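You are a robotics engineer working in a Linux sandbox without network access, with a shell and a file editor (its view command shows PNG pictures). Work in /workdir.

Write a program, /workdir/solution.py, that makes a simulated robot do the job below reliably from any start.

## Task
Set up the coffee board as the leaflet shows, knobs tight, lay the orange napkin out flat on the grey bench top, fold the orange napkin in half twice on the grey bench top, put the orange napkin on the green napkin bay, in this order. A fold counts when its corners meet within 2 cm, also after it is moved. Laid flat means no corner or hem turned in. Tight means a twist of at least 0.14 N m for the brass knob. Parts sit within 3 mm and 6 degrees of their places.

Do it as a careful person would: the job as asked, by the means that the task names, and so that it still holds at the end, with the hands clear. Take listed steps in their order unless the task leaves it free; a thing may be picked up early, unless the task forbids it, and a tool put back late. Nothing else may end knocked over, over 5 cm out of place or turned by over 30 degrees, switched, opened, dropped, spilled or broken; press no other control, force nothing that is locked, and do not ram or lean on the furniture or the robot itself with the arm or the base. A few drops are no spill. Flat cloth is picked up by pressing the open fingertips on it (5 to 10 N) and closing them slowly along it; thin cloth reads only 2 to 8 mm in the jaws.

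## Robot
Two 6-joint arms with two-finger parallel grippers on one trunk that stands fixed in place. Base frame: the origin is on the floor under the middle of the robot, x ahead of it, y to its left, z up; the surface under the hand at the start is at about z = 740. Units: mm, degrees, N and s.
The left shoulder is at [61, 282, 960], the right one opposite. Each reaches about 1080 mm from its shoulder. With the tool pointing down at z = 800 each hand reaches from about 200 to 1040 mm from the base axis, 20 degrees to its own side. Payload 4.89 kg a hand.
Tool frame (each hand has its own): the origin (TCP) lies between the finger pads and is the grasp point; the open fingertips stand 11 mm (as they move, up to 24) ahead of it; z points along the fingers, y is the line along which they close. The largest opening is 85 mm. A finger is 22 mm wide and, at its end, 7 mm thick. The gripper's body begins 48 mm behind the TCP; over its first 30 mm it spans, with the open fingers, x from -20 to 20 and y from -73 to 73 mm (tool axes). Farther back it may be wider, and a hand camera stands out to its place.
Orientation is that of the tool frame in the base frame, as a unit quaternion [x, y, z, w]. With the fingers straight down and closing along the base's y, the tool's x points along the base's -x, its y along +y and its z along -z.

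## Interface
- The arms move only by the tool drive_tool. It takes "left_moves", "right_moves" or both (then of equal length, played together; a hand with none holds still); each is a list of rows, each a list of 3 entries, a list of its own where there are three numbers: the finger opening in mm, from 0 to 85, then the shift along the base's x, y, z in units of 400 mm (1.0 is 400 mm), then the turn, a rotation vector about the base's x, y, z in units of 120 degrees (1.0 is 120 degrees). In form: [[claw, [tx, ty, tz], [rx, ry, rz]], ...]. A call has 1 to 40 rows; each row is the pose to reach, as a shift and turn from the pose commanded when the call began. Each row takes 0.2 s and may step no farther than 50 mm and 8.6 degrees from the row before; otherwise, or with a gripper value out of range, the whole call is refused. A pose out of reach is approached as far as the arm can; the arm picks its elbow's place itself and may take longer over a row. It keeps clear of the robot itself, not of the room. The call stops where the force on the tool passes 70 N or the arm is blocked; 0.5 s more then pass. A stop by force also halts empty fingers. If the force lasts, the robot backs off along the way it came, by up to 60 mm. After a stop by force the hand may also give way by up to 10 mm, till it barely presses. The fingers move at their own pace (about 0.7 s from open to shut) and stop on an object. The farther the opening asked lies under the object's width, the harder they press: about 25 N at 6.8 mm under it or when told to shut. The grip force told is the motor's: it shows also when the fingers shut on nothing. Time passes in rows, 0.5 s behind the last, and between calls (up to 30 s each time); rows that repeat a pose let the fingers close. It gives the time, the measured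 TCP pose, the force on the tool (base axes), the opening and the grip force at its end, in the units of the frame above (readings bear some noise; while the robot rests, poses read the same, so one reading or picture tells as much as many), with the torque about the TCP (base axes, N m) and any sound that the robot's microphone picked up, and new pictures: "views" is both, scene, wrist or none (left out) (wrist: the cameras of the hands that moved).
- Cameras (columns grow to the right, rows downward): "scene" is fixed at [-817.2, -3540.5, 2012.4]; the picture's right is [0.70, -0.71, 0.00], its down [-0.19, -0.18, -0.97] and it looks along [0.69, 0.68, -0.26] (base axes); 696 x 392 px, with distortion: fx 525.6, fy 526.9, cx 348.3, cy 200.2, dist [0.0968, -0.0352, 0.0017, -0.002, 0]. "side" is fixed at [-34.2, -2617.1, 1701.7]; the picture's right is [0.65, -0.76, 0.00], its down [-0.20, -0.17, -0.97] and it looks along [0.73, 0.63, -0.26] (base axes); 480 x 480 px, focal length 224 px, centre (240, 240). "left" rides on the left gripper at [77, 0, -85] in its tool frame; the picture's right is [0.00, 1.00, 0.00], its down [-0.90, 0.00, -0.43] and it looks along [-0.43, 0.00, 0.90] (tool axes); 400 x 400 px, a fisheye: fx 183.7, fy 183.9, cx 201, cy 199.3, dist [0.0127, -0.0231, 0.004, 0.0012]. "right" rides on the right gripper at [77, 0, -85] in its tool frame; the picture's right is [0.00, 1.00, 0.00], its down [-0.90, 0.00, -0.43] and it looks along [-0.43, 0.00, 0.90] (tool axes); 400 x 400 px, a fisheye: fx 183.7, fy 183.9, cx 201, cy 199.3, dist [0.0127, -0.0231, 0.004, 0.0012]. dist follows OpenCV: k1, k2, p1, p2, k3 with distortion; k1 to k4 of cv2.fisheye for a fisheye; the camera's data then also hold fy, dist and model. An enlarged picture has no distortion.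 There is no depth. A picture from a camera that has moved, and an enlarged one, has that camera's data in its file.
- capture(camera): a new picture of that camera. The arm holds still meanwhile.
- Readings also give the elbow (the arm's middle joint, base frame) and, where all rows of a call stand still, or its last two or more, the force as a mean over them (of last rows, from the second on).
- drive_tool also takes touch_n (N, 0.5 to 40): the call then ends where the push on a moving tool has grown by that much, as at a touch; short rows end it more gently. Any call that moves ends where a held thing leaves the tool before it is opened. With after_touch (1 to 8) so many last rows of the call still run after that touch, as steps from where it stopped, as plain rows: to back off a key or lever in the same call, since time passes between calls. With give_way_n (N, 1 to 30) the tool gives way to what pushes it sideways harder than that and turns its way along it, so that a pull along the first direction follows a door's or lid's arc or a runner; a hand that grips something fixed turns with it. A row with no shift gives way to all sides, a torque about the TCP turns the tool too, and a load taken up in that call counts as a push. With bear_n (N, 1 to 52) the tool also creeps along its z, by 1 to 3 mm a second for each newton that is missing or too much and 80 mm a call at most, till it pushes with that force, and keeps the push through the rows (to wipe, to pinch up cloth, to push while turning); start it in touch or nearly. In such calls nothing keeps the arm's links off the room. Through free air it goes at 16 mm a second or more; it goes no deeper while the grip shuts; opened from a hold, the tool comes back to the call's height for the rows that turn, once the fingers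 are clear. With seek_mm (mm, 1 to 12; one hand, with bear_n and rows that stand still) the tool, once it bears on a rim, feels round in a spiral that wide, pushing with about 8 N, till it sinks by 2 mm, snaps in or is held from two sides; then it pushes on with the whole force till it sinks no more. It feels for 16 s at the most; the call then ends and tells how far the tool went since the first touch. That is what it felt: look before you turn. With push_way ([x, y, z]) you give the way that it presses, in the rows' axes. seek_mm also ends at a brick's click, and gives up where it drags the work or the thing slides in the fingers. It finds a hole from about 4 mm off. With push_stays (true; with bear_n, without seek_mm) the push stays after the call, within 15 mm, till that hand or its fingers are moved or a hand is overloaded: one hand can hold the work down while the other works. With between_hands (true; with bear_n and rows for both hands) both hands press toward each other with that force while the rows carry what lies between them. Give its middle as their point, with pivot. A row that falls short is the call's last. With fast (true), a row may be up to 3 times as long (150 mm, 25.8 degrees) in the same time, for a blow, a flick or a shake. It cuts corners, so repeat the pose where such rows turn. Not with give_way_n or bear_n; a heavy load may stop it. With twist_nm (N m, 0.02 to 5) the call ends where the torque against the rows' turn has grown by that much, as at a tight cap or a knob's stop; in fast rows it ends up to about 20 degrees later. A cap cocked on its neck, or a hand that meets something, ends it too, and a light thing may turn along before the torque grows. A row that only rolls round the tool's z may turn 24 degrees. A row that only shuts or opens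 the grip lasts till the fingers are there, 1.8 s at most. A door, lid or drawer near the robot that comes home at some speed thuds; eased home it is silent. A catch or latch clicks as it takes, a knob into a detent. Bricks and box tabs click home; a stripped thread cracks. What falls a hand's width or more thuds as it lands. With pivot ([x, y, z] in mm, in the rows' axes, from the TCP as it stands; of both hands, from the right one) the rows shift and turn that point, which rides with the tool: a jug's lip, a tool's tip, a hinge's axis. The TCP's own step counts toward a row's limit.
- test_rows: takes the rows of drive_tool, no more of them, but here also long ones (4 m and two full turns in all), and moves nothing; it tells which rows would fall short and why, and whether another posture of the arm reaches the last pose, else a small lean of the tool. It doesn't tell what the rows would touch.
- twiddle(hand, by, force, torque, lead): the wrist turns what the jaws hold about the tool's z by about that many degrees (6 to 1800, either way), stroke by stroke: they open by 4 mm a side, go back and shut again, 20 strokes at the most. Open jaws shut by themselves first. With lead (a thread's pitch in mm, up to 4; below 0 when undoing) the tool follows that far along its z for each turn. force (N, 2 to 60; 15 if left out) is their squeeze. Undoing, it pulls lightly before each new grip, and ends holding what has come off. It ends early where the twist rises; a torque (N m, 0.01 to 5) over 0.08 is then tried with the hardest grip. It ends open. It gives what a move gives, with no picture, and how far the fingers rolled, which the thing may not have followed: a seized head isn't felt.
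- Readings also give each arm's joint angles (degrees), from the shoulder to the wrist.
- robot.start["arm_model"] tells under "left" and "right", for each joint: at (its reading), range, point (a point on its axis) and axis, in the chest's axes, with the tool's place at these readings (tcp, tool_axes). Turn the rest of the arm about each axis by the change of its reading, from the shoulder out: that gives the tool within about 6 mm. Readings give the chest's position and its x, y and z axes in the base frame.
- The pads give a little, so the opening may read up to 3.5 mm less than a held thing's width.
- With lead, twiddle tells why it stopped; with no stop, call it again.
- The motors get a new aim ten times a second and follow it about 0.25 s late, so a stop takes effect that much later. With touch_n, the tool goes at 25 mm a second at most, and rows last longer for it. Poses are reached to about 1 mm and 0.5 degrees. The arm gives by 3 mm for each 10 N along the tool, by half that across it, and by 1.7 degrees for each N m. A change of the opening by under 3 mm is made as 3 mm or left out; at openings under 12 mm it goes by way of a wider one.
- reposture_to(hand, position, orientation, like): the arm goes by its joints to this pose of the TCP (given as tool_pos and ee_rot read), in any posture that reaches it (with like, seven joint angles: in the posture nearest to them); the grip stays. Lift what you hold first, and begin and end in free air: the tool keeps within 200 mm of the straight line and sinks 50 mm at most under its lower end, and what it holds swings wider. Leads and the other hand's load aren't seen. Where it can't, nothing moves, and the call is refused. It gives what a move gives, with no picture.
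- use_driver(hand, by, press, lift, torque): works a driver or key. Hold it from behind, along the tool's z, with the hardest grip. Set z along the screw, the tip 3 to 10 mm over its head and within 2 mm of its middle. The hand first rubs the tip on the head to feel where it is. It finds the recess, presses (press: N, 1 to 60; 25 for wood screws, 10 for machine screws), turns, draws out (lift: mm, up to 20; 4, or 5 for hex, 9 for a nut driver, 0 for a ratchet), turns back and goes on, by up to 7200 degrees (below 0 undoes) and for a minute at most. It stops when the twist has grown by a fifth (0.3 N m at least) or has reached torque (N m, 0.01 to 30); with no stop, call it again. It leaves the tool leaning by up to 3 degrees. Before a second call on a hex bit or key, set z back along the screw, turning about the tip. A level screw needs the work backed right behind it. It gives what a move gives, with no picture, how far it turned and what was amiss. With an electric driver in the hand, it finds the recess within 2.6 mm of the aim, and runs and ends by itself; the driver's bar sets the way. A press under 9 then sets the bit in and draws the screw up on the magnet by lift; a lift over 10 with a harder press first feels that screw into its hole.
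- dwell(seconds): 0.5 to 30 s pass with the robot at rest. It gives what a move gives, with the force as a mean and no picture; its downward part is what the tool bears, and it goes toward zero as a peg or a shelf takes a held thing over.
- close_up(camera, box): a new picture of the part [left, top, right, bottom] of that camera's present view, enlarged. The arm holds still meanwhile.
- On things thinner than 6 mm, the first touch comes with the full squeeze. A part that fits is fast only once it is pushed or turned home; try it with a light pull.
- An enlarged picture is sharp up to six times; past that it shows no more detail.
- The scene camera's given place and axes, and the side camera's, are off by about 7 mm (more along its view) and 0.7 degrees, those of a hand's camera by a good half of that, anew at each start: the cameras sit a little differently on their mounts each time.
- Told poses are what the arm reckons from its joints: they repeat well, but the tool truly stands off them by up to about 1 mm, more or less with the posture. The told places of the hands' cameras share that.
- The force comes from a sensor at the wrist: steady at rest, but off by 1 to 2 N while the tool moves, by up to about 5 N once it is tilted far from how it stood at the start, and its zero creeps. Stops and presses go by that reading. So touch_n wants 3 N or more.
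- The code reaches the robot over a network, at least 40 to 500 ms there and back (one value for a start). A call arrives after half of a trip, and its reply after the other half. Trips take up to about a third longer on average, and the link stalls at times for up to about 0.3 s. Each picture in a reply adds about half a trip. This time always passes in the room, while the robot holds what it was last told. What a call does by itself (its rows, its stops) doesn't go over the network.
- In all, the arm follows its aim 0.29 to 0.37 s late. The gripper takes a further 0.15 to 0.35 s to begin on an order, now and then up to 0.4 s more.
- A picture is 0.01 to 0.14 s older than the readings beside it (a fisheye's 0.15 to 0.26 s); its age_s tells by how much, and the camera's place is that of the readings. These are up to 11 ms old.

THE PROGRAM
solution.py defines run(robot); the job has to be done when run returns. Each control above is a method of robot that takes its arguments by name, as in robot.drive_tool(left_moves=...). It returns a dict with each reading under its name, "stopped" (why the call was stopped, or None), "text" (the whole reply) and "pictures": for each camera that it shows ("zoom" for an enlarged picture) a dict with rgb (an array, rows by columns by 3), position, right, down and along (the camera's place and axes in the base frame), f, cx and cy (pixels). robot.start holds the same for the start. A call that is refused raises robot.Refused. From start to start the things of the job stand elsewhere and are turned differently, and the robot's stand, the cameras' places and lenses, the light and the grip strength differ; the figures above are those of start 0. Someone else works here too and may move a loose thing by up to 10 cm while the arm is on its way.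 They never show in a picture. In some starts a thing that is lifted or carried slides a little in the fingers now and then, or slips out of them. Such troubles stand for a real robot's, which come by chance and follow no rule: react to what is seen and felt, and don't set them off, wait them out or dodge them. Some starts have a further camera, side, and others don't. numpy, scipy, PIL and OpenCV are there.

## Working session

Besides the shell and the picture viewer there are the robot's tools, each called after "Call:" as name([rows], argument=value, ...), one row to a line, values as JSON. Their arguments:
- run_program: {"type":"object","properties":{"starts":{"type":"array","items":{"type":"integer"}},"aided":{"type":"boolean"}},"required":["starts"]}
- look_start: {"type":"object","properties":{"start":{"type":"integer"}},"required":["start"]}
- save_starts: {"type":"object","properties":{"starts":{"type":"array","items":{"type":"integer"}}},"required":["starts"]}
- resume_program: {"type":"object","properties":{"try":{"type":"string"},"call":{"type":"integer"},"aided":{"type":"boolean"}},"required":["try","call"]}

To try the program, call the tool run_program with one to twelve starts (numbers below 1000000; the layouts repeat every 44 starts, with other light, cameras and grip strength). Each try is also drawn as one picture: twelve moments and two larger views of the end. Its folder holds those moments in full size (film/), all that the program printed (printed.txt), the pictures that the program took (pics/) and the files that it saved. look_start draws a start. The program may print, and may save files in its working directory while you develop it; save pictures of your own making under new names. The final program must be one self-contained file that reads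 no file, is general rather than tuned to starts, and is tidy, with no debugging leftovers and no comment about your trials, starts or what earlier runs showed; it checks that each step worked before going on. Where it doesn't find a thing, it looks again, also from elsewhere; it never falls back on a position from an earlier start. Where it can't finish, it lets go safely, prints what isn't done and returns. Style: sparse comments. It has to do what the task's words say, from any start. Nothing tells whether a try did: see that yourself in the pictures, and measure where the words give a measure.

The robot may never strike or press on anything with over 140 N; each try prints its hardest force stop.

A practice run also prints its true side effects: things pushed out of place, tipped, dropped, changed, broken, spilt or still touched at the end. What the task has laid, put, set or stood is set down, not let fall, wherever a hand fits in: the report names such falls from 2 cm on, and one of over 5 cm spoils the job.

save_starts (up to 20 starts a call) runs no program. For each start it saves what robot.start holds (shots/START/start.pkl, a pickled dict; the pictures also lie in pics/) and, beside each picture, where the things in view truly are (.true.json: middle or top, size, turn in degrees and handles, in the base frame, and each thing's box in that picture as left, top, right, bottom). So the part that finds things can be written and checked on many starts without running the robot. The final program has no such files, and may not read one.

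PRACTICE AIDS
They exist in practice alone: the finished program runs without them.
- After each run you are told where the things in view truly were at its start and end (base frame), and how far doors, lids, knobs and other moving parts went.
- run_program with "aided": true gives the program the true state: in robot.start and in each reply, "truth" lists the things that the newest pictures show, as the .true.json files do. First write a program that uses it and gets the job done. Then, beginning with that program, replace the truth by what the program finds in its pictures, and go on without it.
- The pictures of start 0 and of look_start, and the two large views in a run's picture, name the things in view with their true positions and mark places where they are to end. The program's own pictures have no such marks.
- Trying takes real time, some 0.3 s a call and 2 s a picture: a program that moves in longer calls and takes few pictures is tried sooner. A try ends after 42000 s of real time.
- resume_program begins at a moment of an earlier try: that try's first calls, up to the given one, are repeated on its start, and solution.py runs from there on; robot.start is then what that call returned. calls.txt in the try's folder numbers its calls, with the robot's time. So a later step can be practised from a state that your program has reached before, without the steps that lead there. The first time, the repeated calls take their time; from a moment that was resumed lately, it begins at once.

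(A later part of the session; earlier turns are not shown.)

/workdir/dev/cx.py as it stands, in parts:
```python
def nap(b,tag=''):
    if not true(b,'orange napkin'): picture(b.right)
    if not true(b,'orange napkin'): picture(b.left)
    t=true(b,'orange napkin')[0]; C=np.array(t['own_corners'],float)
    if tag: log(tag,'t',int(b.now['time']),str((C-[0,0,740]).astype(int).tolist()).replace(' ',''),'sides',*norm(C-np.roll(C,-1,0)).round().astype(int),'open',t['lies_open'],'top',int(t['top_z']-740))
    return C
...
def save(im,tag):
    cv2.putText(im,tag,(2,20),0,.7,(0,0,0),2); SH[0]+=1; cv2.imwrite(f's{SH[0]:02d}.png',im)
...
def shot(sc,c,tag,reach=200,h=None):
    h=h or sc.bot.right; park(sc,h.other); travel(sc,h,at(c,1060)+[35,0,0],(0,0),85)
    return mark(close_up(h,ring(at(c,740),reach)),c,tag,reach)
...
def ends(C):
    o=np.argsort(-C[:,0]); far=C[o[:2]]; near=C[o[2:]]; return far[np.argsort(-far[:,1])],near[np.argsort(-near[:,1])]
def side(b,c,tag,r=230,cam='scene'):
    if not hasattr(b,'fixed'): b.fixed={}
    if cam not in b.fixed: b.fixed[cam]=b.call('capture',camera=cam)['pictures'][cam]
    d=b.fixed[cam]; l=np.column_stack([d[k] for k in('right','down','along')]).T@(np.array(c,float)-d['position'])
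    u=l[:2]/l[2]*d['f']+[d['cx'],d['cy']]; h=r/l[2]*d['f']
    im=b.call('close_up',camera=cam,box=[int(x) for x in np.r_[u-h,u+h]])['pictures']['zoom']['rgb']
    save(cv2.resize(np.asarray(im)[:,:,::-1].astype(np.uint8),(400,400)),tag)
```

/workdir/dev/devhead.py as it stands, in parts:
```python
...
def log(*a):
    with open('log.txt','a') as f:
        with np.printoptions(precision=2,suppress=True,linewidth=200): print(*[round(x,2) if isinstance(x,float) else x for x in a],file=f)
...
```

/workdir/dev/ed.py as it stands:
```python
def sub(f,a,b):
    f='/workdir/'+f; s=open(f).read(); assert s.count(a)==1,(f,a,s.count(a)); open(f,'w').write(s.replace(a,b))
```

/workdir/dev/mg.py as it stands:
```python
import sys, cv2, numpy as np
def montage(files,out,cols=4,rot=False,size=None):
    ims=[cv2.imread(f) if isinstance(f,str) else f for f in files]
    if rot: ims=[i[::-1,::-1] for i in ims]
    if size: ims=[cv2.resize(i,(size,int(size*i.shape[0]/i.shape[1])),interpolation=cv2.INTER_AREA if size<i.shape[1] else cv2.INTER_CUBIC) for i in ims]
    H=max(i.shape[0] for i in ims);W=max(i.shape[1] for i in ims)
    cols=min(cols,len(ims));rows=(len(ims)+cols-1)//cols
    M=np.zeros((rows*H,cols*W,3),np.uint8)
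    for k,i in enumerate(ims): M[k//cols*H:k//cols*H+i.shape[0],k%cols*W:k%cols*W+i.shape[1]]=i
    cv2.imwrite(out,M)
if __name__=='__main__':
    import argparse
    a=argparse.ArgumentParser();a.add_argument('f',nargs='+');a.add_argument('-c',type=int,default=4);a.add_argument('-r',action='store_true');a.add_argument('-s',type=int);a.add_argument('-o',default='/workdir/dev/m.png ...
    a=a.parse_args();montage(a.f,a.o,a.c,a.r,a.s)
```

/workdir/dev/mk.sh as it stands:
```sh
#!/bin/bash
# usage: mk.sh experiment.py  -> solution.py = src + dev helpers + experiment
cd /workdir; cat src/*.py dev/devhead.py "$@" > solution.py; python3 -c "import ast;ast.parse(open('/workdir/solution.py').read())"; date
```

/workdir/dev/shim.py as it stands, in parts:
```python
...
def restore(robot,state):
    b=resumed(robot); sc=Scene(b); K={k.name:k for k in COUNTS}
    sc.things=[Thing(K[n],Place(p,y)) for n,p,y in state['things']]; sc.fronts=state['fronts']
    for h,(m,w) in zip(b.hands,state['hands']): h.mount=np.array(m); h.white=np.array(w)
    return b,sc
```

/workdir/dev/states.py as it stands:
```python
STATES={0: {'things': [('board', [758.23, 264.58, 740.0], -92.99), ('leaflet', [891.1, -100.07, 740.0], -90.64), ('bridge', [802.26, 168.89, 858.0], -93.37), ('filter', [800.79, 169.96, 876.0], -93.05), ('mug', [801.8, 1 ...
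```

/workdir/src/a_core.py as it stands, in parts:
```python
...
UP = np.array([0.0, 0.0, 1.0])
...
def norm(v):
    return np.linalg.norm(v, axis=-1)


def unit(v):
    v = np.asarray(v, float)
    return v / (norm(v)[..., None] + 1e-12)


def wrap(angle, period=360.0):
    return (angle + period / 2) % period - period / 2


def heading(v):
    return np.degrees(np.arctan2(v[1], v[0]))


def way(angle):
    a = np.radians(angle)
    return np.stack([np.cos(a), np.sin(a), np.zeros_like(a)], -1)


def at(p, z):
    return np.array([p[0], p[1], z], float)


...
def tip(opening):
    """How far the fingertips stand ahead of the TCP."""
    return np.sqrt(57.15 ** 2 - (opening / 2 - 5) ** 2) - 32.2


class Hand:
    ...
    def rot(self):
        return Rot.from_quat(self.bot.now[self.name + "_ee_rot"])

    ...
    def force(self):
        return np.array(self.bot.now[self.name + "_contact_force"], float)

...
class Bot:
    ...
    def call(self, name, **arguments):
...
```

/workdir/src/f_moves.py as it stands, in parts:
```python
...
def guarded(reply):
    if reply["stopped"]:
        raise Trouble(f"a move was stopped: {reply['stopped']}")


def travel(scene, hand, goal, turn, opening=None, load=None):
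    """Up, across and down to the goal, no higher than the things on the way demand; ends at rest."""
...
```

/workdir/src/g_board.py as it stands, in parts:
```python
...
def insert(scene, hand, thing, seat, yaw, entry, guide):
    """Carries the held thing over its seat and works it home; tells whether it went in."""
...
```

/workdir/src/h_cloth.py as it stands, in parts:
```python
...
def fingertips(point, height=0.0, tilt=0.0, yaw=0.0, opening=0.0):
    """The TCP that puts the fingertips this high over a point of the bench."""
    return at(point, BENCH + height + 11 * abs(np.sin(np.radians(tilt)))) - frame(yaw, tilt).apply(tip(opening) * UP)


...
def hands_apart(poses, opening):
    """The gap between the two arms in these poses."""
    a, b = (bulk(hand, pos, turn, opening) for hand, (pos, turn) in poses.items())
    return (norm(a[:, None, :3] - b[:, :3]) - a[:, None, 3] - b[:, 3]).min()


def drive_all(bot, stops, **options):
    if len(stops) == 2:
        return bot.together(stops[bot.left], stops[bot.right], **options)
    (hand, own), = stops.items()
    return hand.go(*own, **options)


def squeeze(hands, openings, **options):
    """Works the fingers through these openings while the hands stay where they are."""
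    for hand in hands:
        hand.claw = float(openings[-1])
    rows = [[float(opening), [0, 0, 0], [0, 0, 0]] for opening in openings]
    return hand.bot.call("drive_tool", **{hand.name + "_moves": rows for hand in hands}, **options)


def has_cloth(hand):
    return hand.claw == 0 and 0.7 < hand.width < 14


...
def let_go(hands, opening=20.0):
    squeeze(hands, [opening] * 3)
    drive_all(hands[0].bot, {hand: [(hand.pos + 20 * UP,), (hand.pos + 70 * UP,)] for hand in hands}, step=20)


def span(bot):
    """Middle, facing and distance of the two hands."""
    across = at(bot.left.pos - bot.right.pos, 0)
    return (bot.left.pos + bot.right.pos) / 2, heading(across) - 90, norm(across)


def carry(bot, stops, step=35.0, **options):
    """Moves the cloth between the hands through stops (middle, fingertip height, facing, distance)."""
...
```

View /workdir/dev/m.png

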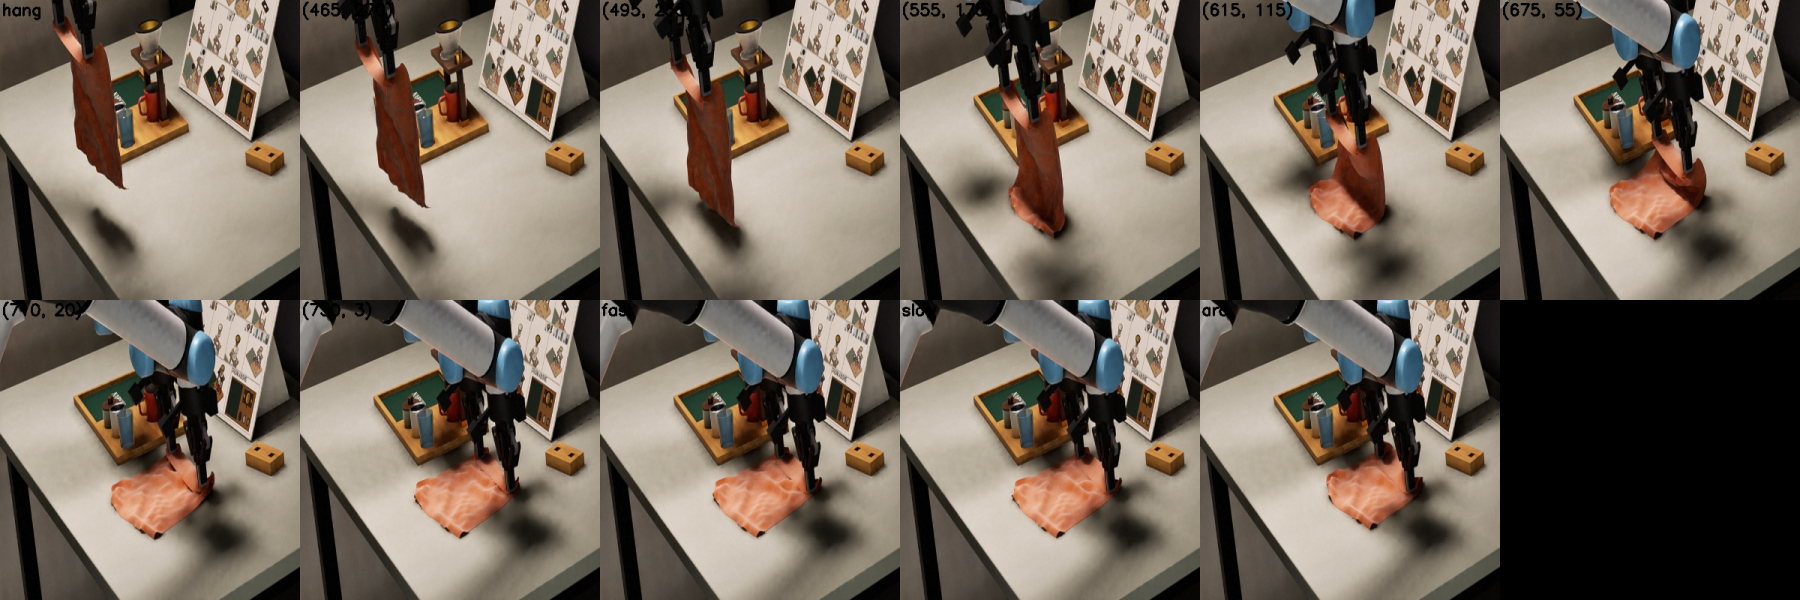

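```bash
cd /workdir
cat >> dev/cx.py <<'E'
def pinch2(sc,nips,opening,force=7,by=4):
    """nips: hand -> (point,yaw,tilt,creep)"""
    b=sc.bot
    for h in sorted(nips,key=lambda h:h.side):
        p,yaw,tilt,_=nips[h]
        if norm((h.pos-p)[:2])>45 or abs(wrap(h.turn[0]-yaw))>30 or abs(h.turn[1]-tilt)>10: travel(sc,h,fingertips(p,60,tilt,yaw),(yaw,tilt),opening)
    guarded(drive_all(b,{h:[(fingertips(p,25,t,y),(y,t),opening),(fingertips(p,3,t,y,opening),),(None,)] for h,(p,y,t,_) in nips.items()},step=25))
    ws=[opening]*5+list(np.arange(opening-by,by/2,-by))+[0]*4
    rows={h.name+'_moves':[[float(w),list(np.array(n[3],float)*(1-w/opening)/400),[0,0,0]] for w in ws] for h,n in nips.items()}
    t0=b.now['time']; r=b.call('drive_tool',**rows,bear_n=force,push_way=[0,0,-1])
    for h in nips: h.claw=0.0
    w0=[h.width for h in nips]; f0=[h.force.tolist() for h in nips]
    drive_all(b,{h:[(h.pos+14*UP,),(None,)] for h in nips},step=7)
    log('  pinch dt',round(b.now['time']-t0,1),w0,[h.width for h in nips],f0,[h.force.tolist() for h in nips],r['stopped'])
    return [h for h in nips if has_cloth(h)]
def tips(h): return h.pos+h.rot.apply(tip(0)*UP)
def sweep(b,stops,step=35,**o):
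    """stops: list of {hand:(point,height,yaw,tilt)}"""
    return drive_all(b,{h:[(fingertips(s[h][0],s[h][1],s[h][3],s[h][2]),(s[h][2],s[h][3])) for s in stops] for h in stops[0]},step=step,**o)
E
cat > dev/c7.py <<'E'
def run(robot):
    b,sc=restore(robot,STATES[11]); L,R=b.hands; X=425; yc=10; c=np.array([X+170,yc,740.])
    m,fa,W=span(b); W-=8; nap(b,'start')
    def go(pts,step=35,tag=''):
        r=carry(b,[([x,yc],z,0,W) for x,z in pts],step=step); nap(b,f'{tag} at {pts[-1]} F {L.force[1]:.1f} {R.force[1]:.1f} Fx {L.force[0]:.1f} {R.force[0]:.1f}')
    go([(X+280,250),(X+280,250),(X+280,250)]); side(b,(580,yc,860),'hang')
    go([(X+270,215),(X+240,180),(X+100,45),(X+70,12),(X+50,3)]); side(b,(580,yc,800),'laid',160)
    let_go(b.hands,36); shot(sc,c,'flat')
E
dev/mk.sh dev/shim.py dev/states.py dev/cx.py dev/c7.py
```

```text
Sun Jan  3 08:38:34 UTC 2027
```

Call:
resume_program(try="022_start11", call=333, aided=true)

```text
start 11: the program ran to its end; ended at 1151 s after 12 calls; force stops 0; side effects: none; picture: runs/024_start11/film.png
truly, at the start (base frame, mm): coffee board middle [710.0, 403.0, 753.0], turned -92.0 degrees; stand bridge middle [789.0, -297.0, 745.0], turned -67.0 degrees; coffee dripper middle [494.0, 313.0, 771.0], turned 4.0 degrees; stand post middle [875.0, -75.0, 811.0], turned -75.0 degrees; stand post middle [889.0, -129.0, 811.0], turned -75.0 degrees; mesh filter middle [532.0, 417.0, 762.0], turned -110.0 degrees; enamel mug middle [517.0, 558.0, 770.0], turned 144.0 degrees; sugar pot middle [578.0, 654.0, 760.0], turned 146.0 degrees; milk pot middle [482.0, 159.0, 767.0], turned -42.0 degrees; small water glass middle [560.0, 229.0, 771.0], turned -94.0 degrees; sugar pot lid middle [557.0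, 745.0, 752.0], turned 114.0 degrees; brass knob middle [766.0, 54.0, 748.0], turned 0.0 degrees; brass knob middle [632.0, -79.0, 748.0], turned -6.0 degrees; orange napkin middle [561.0, -20.0, 757.0], its own corners [[672.0, 48.0, 741.0], [658.0, -9.0, 741.0], [432.0, -57.0, 741.0], [542.0, -39.0, 767.0]], 27% lying open; grey bench top top [780.0, 200.0, 740.0], turned -90.0 degrees; green napkin bay top [714.0, 500.0, 748.0], turned -92.0 degrees
truly, at the end (base frame, mm): coffee board middle [707.0, 403.0, 753.0], turned -93.0 degrees; stand bridge middle [751.0, 308.0, 863.0], turned 88.0 degrees; coffee dripper middle [751.0, 309.0, 887.0], turned 76.0 degrees; stand post middle [753.0, 366.0, 813.0], turned -3.0 degrees; stand post middle [749.0, 252.0, 813.0], turned -94.0 degrees; mesh filter middle [752.0, 309.0, 898.0], turned -52.0 degrees; enamel mug middle [740.0, 309.0, 778.0], turned -93.0 degrees; sugar pot middle [648.0, 375.0, 768.0], turned 145.0 degrees; milk pot middle [645.0, 310.0, 775.0], turned -14.0 degrees; small water glass middle [642.0, 248.0, 779.0], turned -36.0 degrees; sugar pot lid middle [648.0, 375.0, 793.0], turned 36.0 degrees; brass knob middle [753.0, 366.0, 876.0], turned -11.0 degrees; brass knob middle [749.0, 252.0, 876.0], turned 34.0 degrees; orange napkin middle [587.0, 1.0, 743.0], its own corners [[463.0, 139.0, 741.0], [708.0, 107.0, 759.0], [699.0, -143.0, 752.0], [469.0, -119.0, 741.0]], 89% lying open; grey bench top top [780.0, 200.0, 740.0], turned -90.0 degrees; green napkin bay top [712.0, 501.0, 748.0], turned -93.0 degrees
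```

```bash
cd /workdir; cat runs/024*/log.txt | cut -c1-200; python3 dev/mg.py runs/024*/s*.png -c 6 -s 400; tail -1 runs/024*/calls.txt
```

```text
start t 1126 [[451,120,290],[500,116,91],[520,-135,95],[466,-106,291]] sides 205 252 205 226 open 0.21 top 313
 at (705, 250) F -0.2 0.9 Fx 0.2 0.0 t 1130 [[691,119,241],[715,114,40],[726,-136,47],[704,-103,240]] sides 202 250 197 222 open 0.19 top 263
 at (475, 3) F 0.2 0.8 Fx 0.4 0.5 t 1136 [[461,121,1],[708,107,19],[698,-144,12],[474,-105,1]] sides 248 251 228 226 open 0.85 top 19
flat t 1149 [[463,139,1],[708,107,19],[699,-143,12],[469,-119,1]] sides 248 250 232 258 open 0.89 top 21
345 1150.0 s close_up
```

View /workdir/dev/m.png

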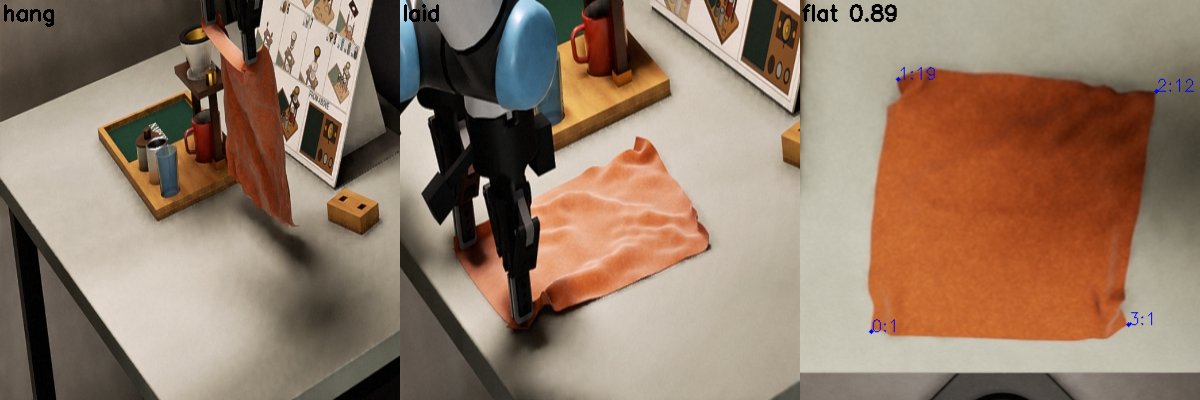

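```bash
cd /workdir && ls -la runs/024*/pics | tail -12; python3 - <<'E'
import glob,cv2,sys
sys.path.insert(0,'dev')
from mg import montage
f=sorted(glob.glob('runs/024*/pics/*zoom*.png'))[-3:]
print([cv2.imread(x).shape for x in f])
montage(f,'dev/m.png',3,size=620)
E
```

```text
-rw-r--r-- 1 agent agent    270 Jan  1  1970 387_left.json
-rw-r--r-- 1 agent agent 189239 Jan  1  1970 387_left.png
-rw-r--r-- 1 agent agent    267 Jan  1  1970 388_right.json
-rw-r--r-- 1 agent agent 213896 Jan  1  1970 388_right.png
-rw-r--r-- 1 agent agent    277 Jan  1  1970 390_scene.json
-rw-r--r-- 1 agent agent 358565 Jan  1  1970 390_scene.png
-rw-r--r-- 1 agent agent    199 Jan  1  1970 391_zoom.json
-rw-r--r-- 1 agent agent 389963 Jan  1  1970 391_zoom.png
-rw-r--r-- 1 agent agent    202 Jan  1  1970 393_zoom.json
-rw-r--r-- 1 agent agent 382101 Jan  1  1970 393_zoom.png
-rw-r--r-- 1 agent agent    194 Jan  1  1970 398_zoom.json
-rw-r--r-- 1 agent agent 209862 Jan  1  1970 398_zoom.png
[(390, 696, 3), (390, 696, 3), (400, 400, 3)]
```

View /workdir/dev/m.png

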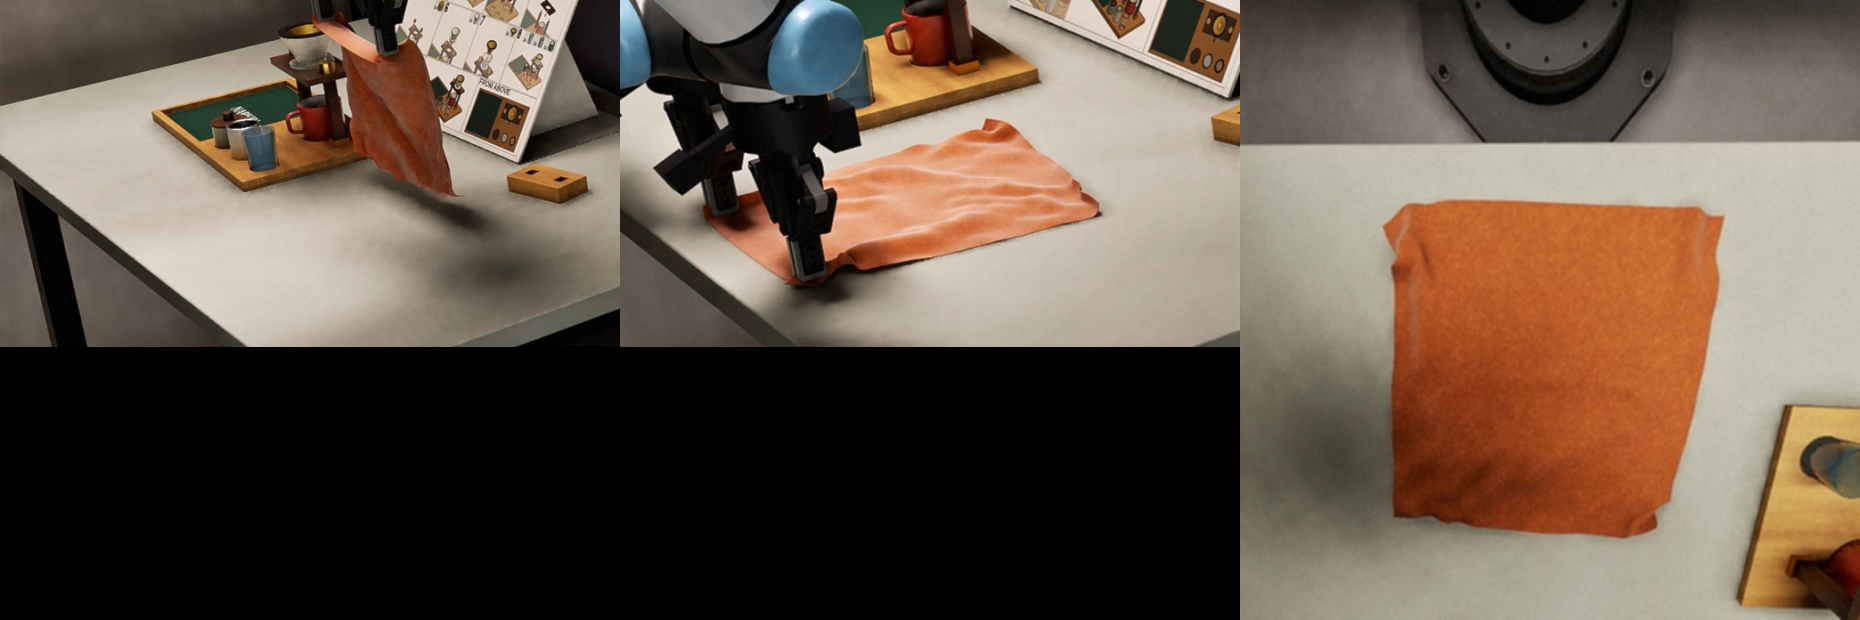

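```bash
cd /workdir && python3 - <<'E'
import sys; sys.path.insert(0,'dev')
from ed import sub
sub('dev/cx.py',"save(cv2.resize(np.asarray(im)[:,:,::-1].astype(np.uint8),(400,400)),tag)","save(cv2.resize(np.asarray(im)[:,153:543,::-1].astype(np.uint8),(400,400)),tag)")
sub('dev/cx.py',"u=l[:2]/l[2]*d['f']+[d['cx'],d['cy']]; h=r/l[2]*d['f']","u=l[:2]/l[2]*d['f']+[d['cx'],d['cy']]; h=r/l[2]*d['f']*np.array([1.78,1])")
E
cat > dev/c7.py <<'E'
def hem(sc,C,pair,al,ins,op,creep=1.0,tilt=0,force=7):
    L,R=sc.bot.hands; e=unit(at(pair[0]-pair[1],0)); n=np.cross(e,UP); n=n*np.sign(n@(C.mean(0)-pair[0]))
    N={h:(p-h.side*e*al+n*ins,heading(e)-90,tilt,-h.side*e*op/2*creep) for h,p in zip((L,R),pair)}
    got=pinch2(sc,N,op,force); C=nap(sc.bot)
    log('   ',(al,ins,op,creep,tilt),'corner rel',*[(np.array([n,h.side*e,UP])@(C[norm(C-h.pos).argmin()]-tips(h))).round() for h in (L,R)],'W',int(span(sc.bot)[2]))
    return len(got)==2
def run(robot):
    b,sc=restore(robot,STATES[11]); L,R=b.hands; X=425; yc=10; c=np.array([X+170,yc,740.])
    C=nap(b,'start')
    PV=[(27,10,40),(27,4,40),(20,10,30),(27,14,50),(27,0,40),(15,8,24),(27,10,30),(35,10,40),(27,-4,40),(20,4,40)]
    # path: (distance before the end, height), step
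    LV=[([(250,225),(225,200),(60,45),(25,12),(0,3)],35),([(300,225),(240,195),(130,90),(70,25),(0,3)],35),([(300,230),(200,180),(60,45),(0,3)],49),([(260,230),(240,205),(150,160),(60,70),(20,15),(0,3)],20)]
    for it in range(10):
        far,near=ends(C); d=1 if it%2==0 else -1; pair=far if d>0 else near
        if not hem(sc,C,pair,*PV[it]):
            let_go(b.hands,36); C=nap(b,'miss'); far,near=ends(C); pair=far if d>0 else near
            if not hem(sc,C,pair,27,12,44): let_go(b.hands,36); log('gave up'); break
        m,fa,W=span(b); pts,step=LV[(it//2)%4]; end=X+310 if d>0 else X+45
        carry(b,[(m-[d*60,0,0],110,fa,W),([end-d*pts[0][0],yc],260,0,W),([end-d*pts[0][0],yc],260,0,W)]); nap(b,f'  hang {L.force[1]:.1f} {R.force[1]:.1f}')
        carry(b,[([end-d*x,yc],z,0,W) for x,z in pts],step=step)
        let_go(b.hands,PV[it][2]); C=shot(sc,c,f'it{it}')
E
dev/mk.sh dev/shim.py dev/states.py dev/cx.py dev/c7.py
```

```text
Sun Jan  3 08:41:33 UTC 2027
```

Call:
resume_program(try="024_start11", call=345, aided=true)

```text
start 11: the program crashed; ended at 1401 s after 87 calls; force stops 0; side effects: none; picture: runs/025_start11/film.png
truly, at the start (base frame, mm): coffee board middle [710.0, 403.0, 753.0], turned -92.0 degrees; stand bridge middle [789.0, -297.0, 745.0], turned -67.0 degrees; coffee dripper middle [494.0, 313.0, 771.0], turned 4.0 degrees; stand post middle [875.0, -75.0, 811.0], turned -75.0 degrees; stand post middle [889.0, -129.0, 811.0], turned -75.0 degrees; mesh filter middle [532.0, 417.0, 762.0], turned -110.0 degrees; enamel mug middle [517.0, 558.0, 770.0], turned 144.0 degrees; sugar pot middle [578.0, 654.0, 760.0], turned 146.0 degrees; milk pot middle [482.0, 159.0, 767.0], turned -42.0 degrees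; small water glass middle [560.0, 229.0, 771.0], turned -94.0 degrees; sugar pot lid middle [557.0, 745.0, 752.0], turned 114.0 degrees; brass knob middle [766.0, 54.0, 748.0], turned 0.0 degrees; brass knob middle [632.0, -79.0, 748.0], turned -6.0 degrees; orange napkin middle [561.0, -20.0, 757.0], its own corners [[672.0, 48.0, 741.0], [658.0, -9.0, 741.0], [432.0, -57.0, 741.0], [542.0, -39.0, 767.0]], 27% lying open; grey bench top top [780.0, 200.0, 740.0], turned -90.0 degrees; green napkin bay top [714.0, 500.0, 748.0], turned -92.0 degrees
truly, at the end (base frame, mm): coffee board middle [707.0, 403.0, 753.0], turned -93.0 degrees; stand bridge middle [751.0, 308.0, 863.0], turned 88.0 degrees; stand post middle [749.0, 252.0, 813.0], turned -94.0 degrees; enamel mug middle [740.0, 309.0, 778.0], turned -93.0 degrees; sugar pot middle [648.0, 375.0, 768.0], turned 145.0 degrees; milk pot middle [645.0, 310.0, 775.0], turned -14.0 degrees; small water glass middle [642.0, 248.0, 779.0], turned -36.0 degrees; sugar pot lid middle [648.0, 375.0, 793.0], turned 36.0 degrees; orange napkin middle [627.0, 40.0, 747.0], its own corners [[501.0, 54.0, 741.0], [733.0, 107.0, 740.0], [764.0, -44.0, 745.0], [503.0, -57.0, 741.0]], 61% lying open; grey bench top top [780.0, 200.0, 740.0], turned -90.0 degrees; green napkin bay top [712.0, 501.0, 748.0], turned -93.0 degrees; post holder middle [882.0, -102.0, 752.0], turned -75.0 degrees; leaflet middle [979.0, 233.0, 873.0], turned -86.0 degrees
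Traceback (most recent call last):
  File "solution.py", line 1534, in run
    if not hem(sc,C,pair,27,12,44): let_go(b.hands,36); log('gave up'); break
           ~~~^^^^^^^^^^^^^^^^^^^^
  File "solution.py", line 1521, in hem
    got=pinch2(sc,N,op,force); C=nap(sc.bot)
  File "solution.py", line 1505, in pinch2
    guarded(drive_all(b,{h:[(fingertips(p,25,t,y),(y,t),opening),(fingertips(p,3,t,y,opening),),(None,)] for h,(p,y,t,_) in nips.items()},step=25))
    ~~~~~~~^^^^^^^^^^^^^^^^^^^^^^^^^^^^^^^^^^^^^^^^^^^^^^^^^^^^^^^^^^^^^^^^^^^^^^^^^^^^^^^^^^^^^^^^^^^^^^^^^^^^^^^^^^^^^^^^^^^^^^^^^^^^^^^^^^^^^^^^
  File "solution.py", line 894, in guarded
    raise Trouble(f"a move was stopped: {reply['stopped']}")
<run_path>.Trouble: a move was stopped: stopped in row 1 (left hand): the arm was blocked (hand on the other arm); the commanded pose is now the measured one
```

```bash
cd /workdir; cat runs/025*/log.txt | cut -c1-200; python3 dev/mg.py runs/025*/s*.png -c 5 -s 320; tail -1 runs/025*/calls.txt
```

```text
start t 1150 [[463,139,1],[708,107,19],[699,-143,12],[469,-119,1]] sides 248 250 232 258 open 0.89 top 21
  pinch dt 7.0 [1.6, 2.9] [1.6, 2.3] [[0.6, 1.6, 6.7], [-0.1, -0.9, 6.7]] [[-0.2, 0.5, -0.5], [-0.5, 1.1, -0.6]] None
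    (27, 10, 40, 1.0, 0) corner rel [-18.  25.   4.] [-6. 12. -3.] W 156
  hang 0.0 0.8 t 1172 [[478,119,55],[504,112,259],[492,-81,258],[457,-112,65]] sides 206 193 199 232 open 0.24 top 273
it0 t 1189 [[528,156,2],[754,124,6],[759,-93,6],[510,-109,1]] sides 228 217 250 266 open 0.75 top 33
  pinch dt 6.5 [2.0, 2.0] [2.0, 2.0] [[0.4, 2.4, 6.9], [-0.5, -2.1, 6.9]] [[0.5, 0.2, -0.6], [-0.2, 0.9, -0.5]] None
    (27, 4, 40, 1.0, 0) corner rel [-10.   8. -10.] [-2. 10. -8.] W 171
  hang 0.7 1.5 t 1209 [[711,108,255],[747,134,59],[771,-119,37],[719,-85,251]] sides 201 255 223 193 open 0.24 top 274
it1 t 1225 [[460,125,1],[692,136,9],[708,-125,16],[469,-109,1]] sides 232 262 240 234 open 0.81 top 18
  pinch dt 6.5 [1.6, 2.0] [1.6, 2.0] [[0.4, 2.6, 7.9], [0.8, 0.5, 7.2]] [[0.0, 0.4, -0.8], [0.5, 1.4, 0.2]] None
    (20, 10, 30, 1.0, 0) corner rel [-8.  6. -9.] [-8. 11. -1.] W 191
  hang 0.4 1.4 t 1246 [[432,123,57],[442,111,249],[443,-98,259],[411,-119,67]] sides 193 209 196 243 open 0.19 top 272
it2 t 1262 [[499,91,1],[746,121,1],[744,-113,10],[511,-128,1]] sides 249 234 234 219 open 0.79 top 23
  pinch dt 7.0 [1.6, 7.5] [1.6, 6.8] [[-0.2, 15.7, 7.5], [0.1, -12.7, 5.6]] [[0.4, 15.4, -1.4], [0.3, -12.9, -0.1]] None
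    (27, 14, 50, 1.0, 0) corner rel [-14.  -3. -10.] [-11.   2.   2.] W 123
  hang 15.1 -13.8 t 1283 [[744,63,221],[806,152,61],[786,-89,37],[758,-55,264]] sides 193 243 231 126 open 0.2 top 288
it3 t 1294 [[479,76,1],[694,140,4],[700,-114,14],[451,-67,0]] sides 224 254 254 146 open 0.75 top 22
  pinch dt 6.4 [2.9, 2.0] [2.9, 2.0] [[-0.5, 2.5, 7.5], [0.5, -1.1, 7.5]] [[0.5, 0.4, -0.8], [0.0, 0.6, -0.2]] None
    (27, 0, 40, 1.0, 0) corner rel [ 10.  31. -10.] [-9. 18.  2.] W 131
  hang 0.5 0.6 t 1313 [[410,101,61],[428,103,263],[444,-74,252],[424,-78,33]] sides 203 178 220 182 open 0.16 top 272
it4 t 1330 [[513,110,1],[728,125,2],[733,-100,8],[474,-87,1]] sides 216 225 259 201 open 0.78 top 20
  pinch dt 5.6 [0.0, 2.0] [0.0, 2.0] [[0.7, 2.7, 6.5], [-0.4, 0.0, 7.4]] [[0.2, 0.3, -0.4], [-0.2, 1.4, 0.4]] None
    (15, 8, 24, 1.0, 0) corner rel [ -6.   4. -11.] [-2.  6. -9.] W 146
miss t 1351 [[510,87,1],[725,131,3],[731,-112,10],[477,-86,1]] sides 219 243 255 176 open 0.78 top 16
  pinch dt 6.1 [2.0, 2.0] [2.0, 2.0] [[11.1, 61.4, 5.6], [-11.1, -57.3, 7.5]] [[0.6, 0.7, 2.8], [0.5, -0.3, 2.7]] None
    (27, 12, 44, 1.0, 0) corner rel [-15.   6.  -1.] [-6. -0.  0.] W 108
  hang 17.6 -16.2 t 1363 [[711,88,218],[788,98,56],[823,-51,43],[765,-50,261]] sides 180 154 226 154 open 0.18 top 281
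it5 t 1379 [[501,54,1],[731,124,1],[759,-61,13],[499,-57,1]] sides 240 187 260 111 open 0.65 top 41
  pinch dt 5.8 [0.0, 1.2] [0.0, 1.2] [[-2.8, 22.9, 6.8], [2.7, -23.3, 6.9]] [[-4.7, 27.3, 1.4], [5.1, -25.9, -2.7]] None
    (27, 10, 30, 1.0, 0) corner rel [ -8.  16. -12.] [-11.  10.  -8.] W 121
miss t 1400 [[501,54,1],[733,107,0],[764,-44,5],[503,-57,1]] sides 238 154 261 111 open 0.61 top 39
432 1401.1 s drive_tool
```

View /workdir/dev/m.png

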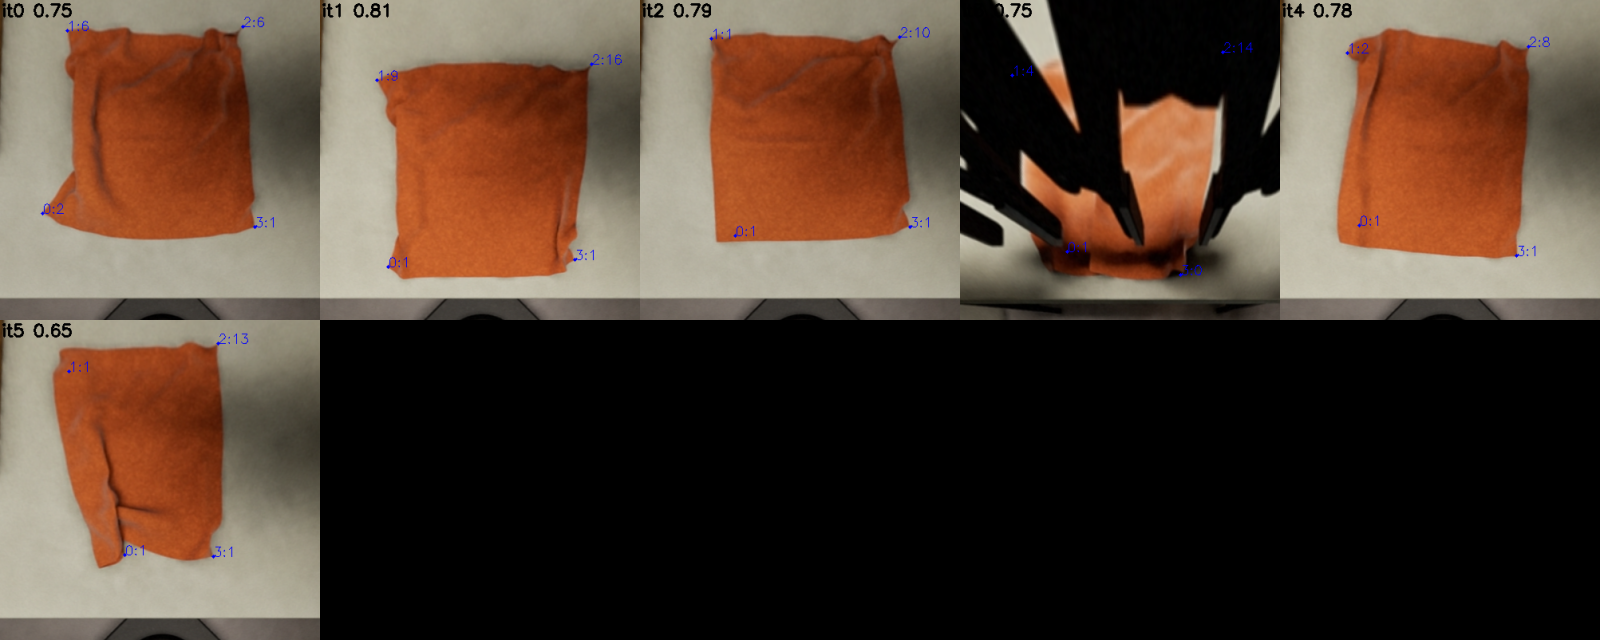

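```bash
cd /workdir
cat >> dev/cx.py <<'E'
def hem(sc,C,pair,al,ins,op,creep=1.0,tilt=0,force=7):
    L,R=sc.bot.hands; e=unit(at(pair[0]-pair[1],0)); n=np.cross(e,UP); n=n*np.sign(n@(C.mean(0)-pair[0]))
    N={h:(p-h.side*e*al+n*(ins+11*np.cos(np.radians(tilt))*(tilt!=0)),heading(e)-90,tilt,-h.side*e*op/2*creep) for h,p in zip((L,R),pair)}
    got=pinch2(sc,N,op,force); C=nap(sc.bot)
    log('   ',(al,ins,op,creep,tilt),'corner rel',*[(np.array([n,h.side*e,UP])@(C[norm(C-h.pos).argmin()]-tips(h))).round() for h in (L,R)],'W',int(span(sc.bot)[2]))
    return len(got)==2
def taut(b,most=35):
    e=unit(at(b.left.pos-b.right.pos,0)); W=span(b)[2]
    r=b.call('drive_tool',**{h.name+'_moves':[[0,list(e*h.side*k*2/400),[0,0,0]] for k in range(1,most//2+1)] for h in b.hands},touch_n=3)
    log('  taut',int(W),int(span(b)[2]),b.left.force[1],b.right.force[1],b.left.width,b.right.width,(r['stopped'] or '')[:20]); return span(b)[2]
E
cat > dev/c7.py <<'E'
def run(robot):
    b,sc=restore(robot,STATES[11]); L,R=b.hands; X=425; yc=10; c=np.array([X+170,yc,740.])
    C=nap(b,'start'); far,near=ends(C)
    if not hem(sc,C,near,24,6,40,1.0,45): return
    side(b,(560,yc,790),'pinched',150)
    m=(tips(L)+tips(R))/2; fa=span(b)[1]; W=span(b)[2]; g=at(far.mean(0),0); fb=heading(far[0]-far[1])-90
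    def st(p,h,f,t,W): return {k:(at(p,0)+k.side*W/2*way(f+90),h,f,t) for k in b.hands}
    sweep(b,[st(m+20*way(fa),45,fa,35,W)]); W=taut(b)-6
    for s,h,t in [(.3,95,0),(.5,115,-30),(.75,80,-35),(.9,50,-35),(1.0,35,-35)]:
        r=sweep(b,[st(m+(g-m)*s,h,fa+(fb-fa)*s,t,W)],step=25); nap(b,f'{s} {tips(L).round()} {r["stopped"]}'); side(b,(620,yc,790),str(s),150)
    squeeze(b.hands,[40]*3); nap(b,'open'); side(b,(620,yc,790),'open',150)
    drive_all(b,{h:[(h.pos+[25,0,25],),(h.pos+[30,0,70],)] for h in b.hands},step=15)
    shot(sc,c,'fold1')
E
dev/mk.sh dev/shim.py dev/states.py dev/cx.py dev/c7.py
```

```text
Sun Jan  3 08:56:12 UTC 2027
```

Call:
resume_program(try="024_start11", call=345, aided=true)

```text
start 11: the program ran to its end; ended at 1204 s after 27 calls; force stops 0; side effects: none; picture: runs/026_start11/film.png
truly, at the start (base frame, mm): coffee board middle [710.0, 403.0, 753.0], turned -92.0 degrees; stand bridge middle [789.0, -297.0, 745.0], turned -67.0 degrees; coffee dripper middle [494.0, 313.0, 771.0], turned 4.0 degrees; stand post middle [875.0, -75.0, 811.0], turned -75.0 degrees; stand post middle [889.0, -129.0, 811.0], turned -75.0 degrees; mesh filter middle [532.0, 417.0, 762.0], turned -110.0 degrees; enamel mug middle [517.0, 558.0, 770.0], turned 144.0 degrees; sugar pot middle [578.0, 654.0, 760.0], turned 146.0 degrees; milk pot middle [482.0, 159.0, 767.0], turned -42.0 degrees; small water glass middle [560.0, 229.0, 771.0], turned -94.0 degrees; sugar pot lid middle [557.0, 745.0, 752.0], turned 114.0 degrees; brass knob middle [766.0, 54.0, 748.0], turned 0.0 degrees; brass knob middle [632.0, -79.0, 748.0], turned -6.0 degrees; orange napkin middle [561.0, -20.0, 757.0], its own corners [[672.0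, 48.0, 741.0], [658.0, -9.0, 741.0], [432.0, -57.0, 741.0], [542.0, -39.0, 767.0]], 27% lying open; grey bench top top [780.0, 200.0, 740.0], turned -90.0 degrees; green napkin bay top [714.0, 500.0, 748.0], turned -92.0 degrees
truly, at the end (base frame, mm): coffee board middle [707.0, 403.0, 753.0], turned -93.0 degrees; stand bridge middle [751.0, 308.0, 863.0], turned 88.0 degrees; coffee dripper middle [751.0, 309.0, 887.0], turned 76.0 degrees; stand post middle [753.0, 366.0, 813.0], turned -3.0 degrees; stand post middle [749.0, 252.0, 813.0], turned -94.0 degrees; mesh filter middle [752.0, 309.0, 898.0], turned -52.0 degrees; enamel mug middle [740.0, 309.0, 778.0], turned -93.0 degrees; sugar pot middle [648.0, 375.0, 768.0], turned 145.0 degrees; milk pot middle [645.0, 310.0, 775.0], turned -14.0 degrees; small water glass middle [642.0, 248.0, 779.0], turned -36.0 degrees; sugar pot lid middle [648.0, 375.0, 793.0], turned 36.0 degrees; brass knob middle [749.0, 252.0, 876.0], turned 34.0 degrees; orange napkin middle [668.0, -18.0, 746.0], its own corners [[752.0, 99.0, 741.0], [707.0, 113.0, 747.0], [721.0, -142.0, 752.0], [708.0, -117.0, 778.0]], 48% lying open; grey bench top top [780.0, 200.0, 740.0], turned -90.0 degrees; green napkin bay top [712.0, 501.0, 748.0], turned -93.0 degrees; post holder middle [882.0, -102.0, 752.0], turned -75.0 degrees
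```

```bash
cd /workdir && cat > dev/last.sh <<'E'
#!/bin/bash
d=$(ls -d /workdir/runs/* | tail -1); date; cut -c1-220 $d/log.txt; python3 /workdir/dev/mg.py $d/s[0-9]*.png -c ${1:-4} -s ${2:-340}; tail -1 $d/calls.txt
E
chmod +x dev/last.sh; dev/last.sh
```

```text
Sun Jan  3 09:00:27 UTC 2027
start t 1150 [[463,139,1],[708,107,19],[699,-143,12],[469,-119,1]] sides 248 250 232 258 open 0.89 top 21
  pinch dt 6.5 [2.0, 2.9] [2.0, 2.3] [[-0.7, 4.3, 7.7], [2.2, -0.3, 5.8]] [[-0.6, 2.4, -0.7], [0.5, 0.3, -0.5]] None
    (24, 6, 40, 1.0, 45) corner rel [-16.   1.  -9.] [-14.   0.  -8.] W 170
  taut 170 186 -1.1 2.7 2.0 2.9 stopped in row 7 (le
0.3 [547.  92. 835.] None t 1175 [[530,103,90],[698,102,24],[707,-142,12],[532,-89,98]] sides 181 244 202 192 open 0.62 top 120
0.5 [592.  87. 861.] None t 1179 [[576,99,126],[692,100,24],[714,-144,12],[580,-95,132]] sides 154 245 186 194 open 0.49 top 147
0.75 [650.  79. 827.] None t 1182 [[636,91,93],[692,100,24],[714,-143,12],[636,-102,98]] sides 89 244 123 193 open 0.44 top 114
0.9 [684.  75. 796.] None t 1184 [[668,87,61],[692,100,24],[714,-143,12],[668,-105,69]] sides 46 244 83 192 open 0.42 top 85
1.0 [706.  72. 780.] None t 1187 [[687,81,45],[703,105,19],[720,-142,13],[689,-109,54]] sides 39 248 61 190 open 0.4 top 69
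open t 1190 [[752,99,1],[707,113,7],[721,-142,13],[683,-109,51]] sides 48 255 63 225 open 0.47 top 68
fold1 t 1202 [[752,99,1],[707,113,7],[721,-142,12],[708,-117,38]] sides 48 255 38 224 open 0.48 top 47
372 1203.0 s close_up
```

View /workdir/dev/m.png

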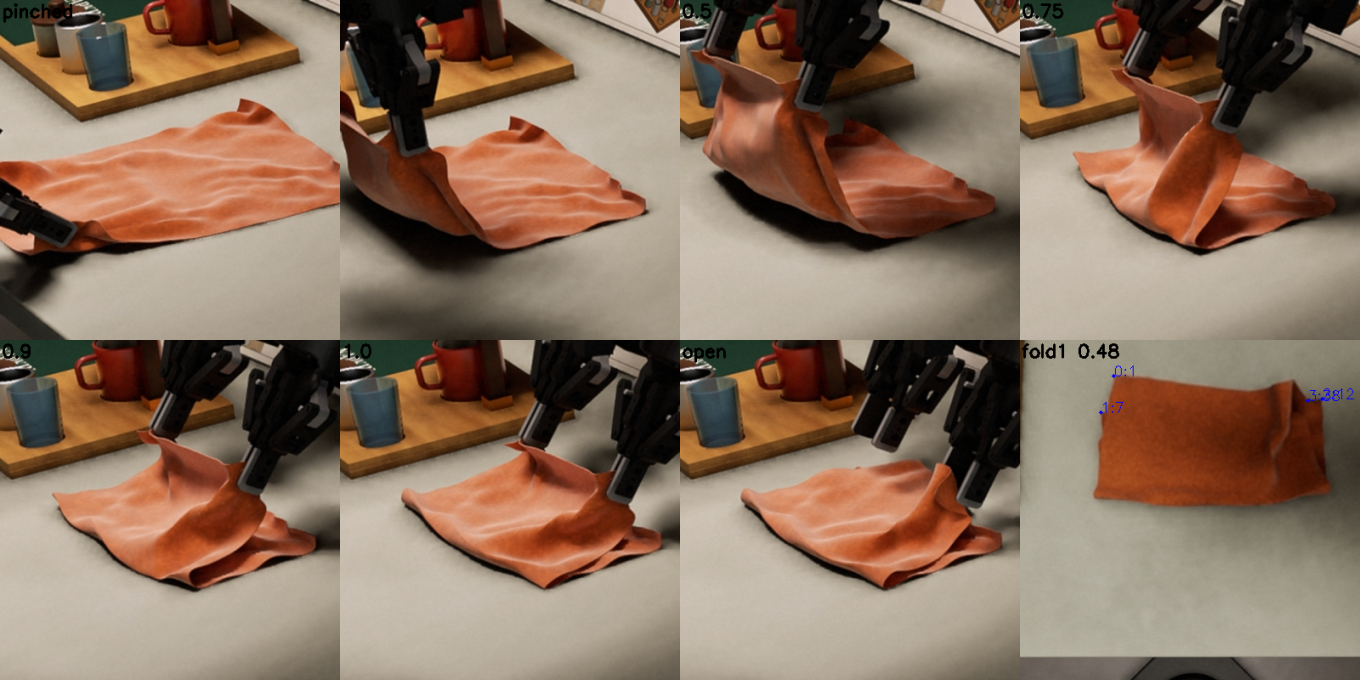

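```bash
cd /workdir
cat > dev/c7.py <<'E'
def run(robot):
    b,sc=restore(robot,STATES[11]); L,R=b.hands; X=425; yc=10; c=np.array([X+170,yc,740.])
    C=nap(b,'start'); far,near=ends(C); mid=(far+near)/2; mid[:,0]+=4; e=unit(at(mid[0]-mid[1],0)); fa=heading(e)-90
    N={h:(p-h.side*e*16,fa+h.side*90,0,np.zeros(3)) for h,p in zip(b.hands,mid)}
    log('gap',hands_apart({h:(fingertips(n[0]),(n[1],0)) for h,n in N.items()},50))
    got=pinch2(sc,N,50); side(b,(600,yc,790),'pinched',150)
    m,fa,W=span(b)
    carry(b,[(m,150,fa,W),([X+120,yc],160,0,W)]); nap(b,f'hang {L.force[1]} {R.force[1]}'); side(b,(560,yc,820),'hang',150)
    W=taut(b)-6
    for x,z in [(140,120),(190,80),(240,45),(280,25)]:
        carry(b,[([X+x,yc],z,0,W)],step=25); nap(b,f'{x} {z}'); side(b,(620,yc,790),str(z),150)
    squeeze(b.hands,[30]*3); nap(b,'open'); side(b,(620,yc,790),'open',150)
    drive_all(b,{h:[(h.pos+[15,0,25],),(h.pos+[20,0,70],)] for h in b.hands},step=15)
    shot(sc,c,'fold1')
E
dev/mk.sh dev/shim.py dev/states.py dev/cx.py dev/c7.py
```

```text
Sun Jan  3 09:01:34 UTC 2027
```

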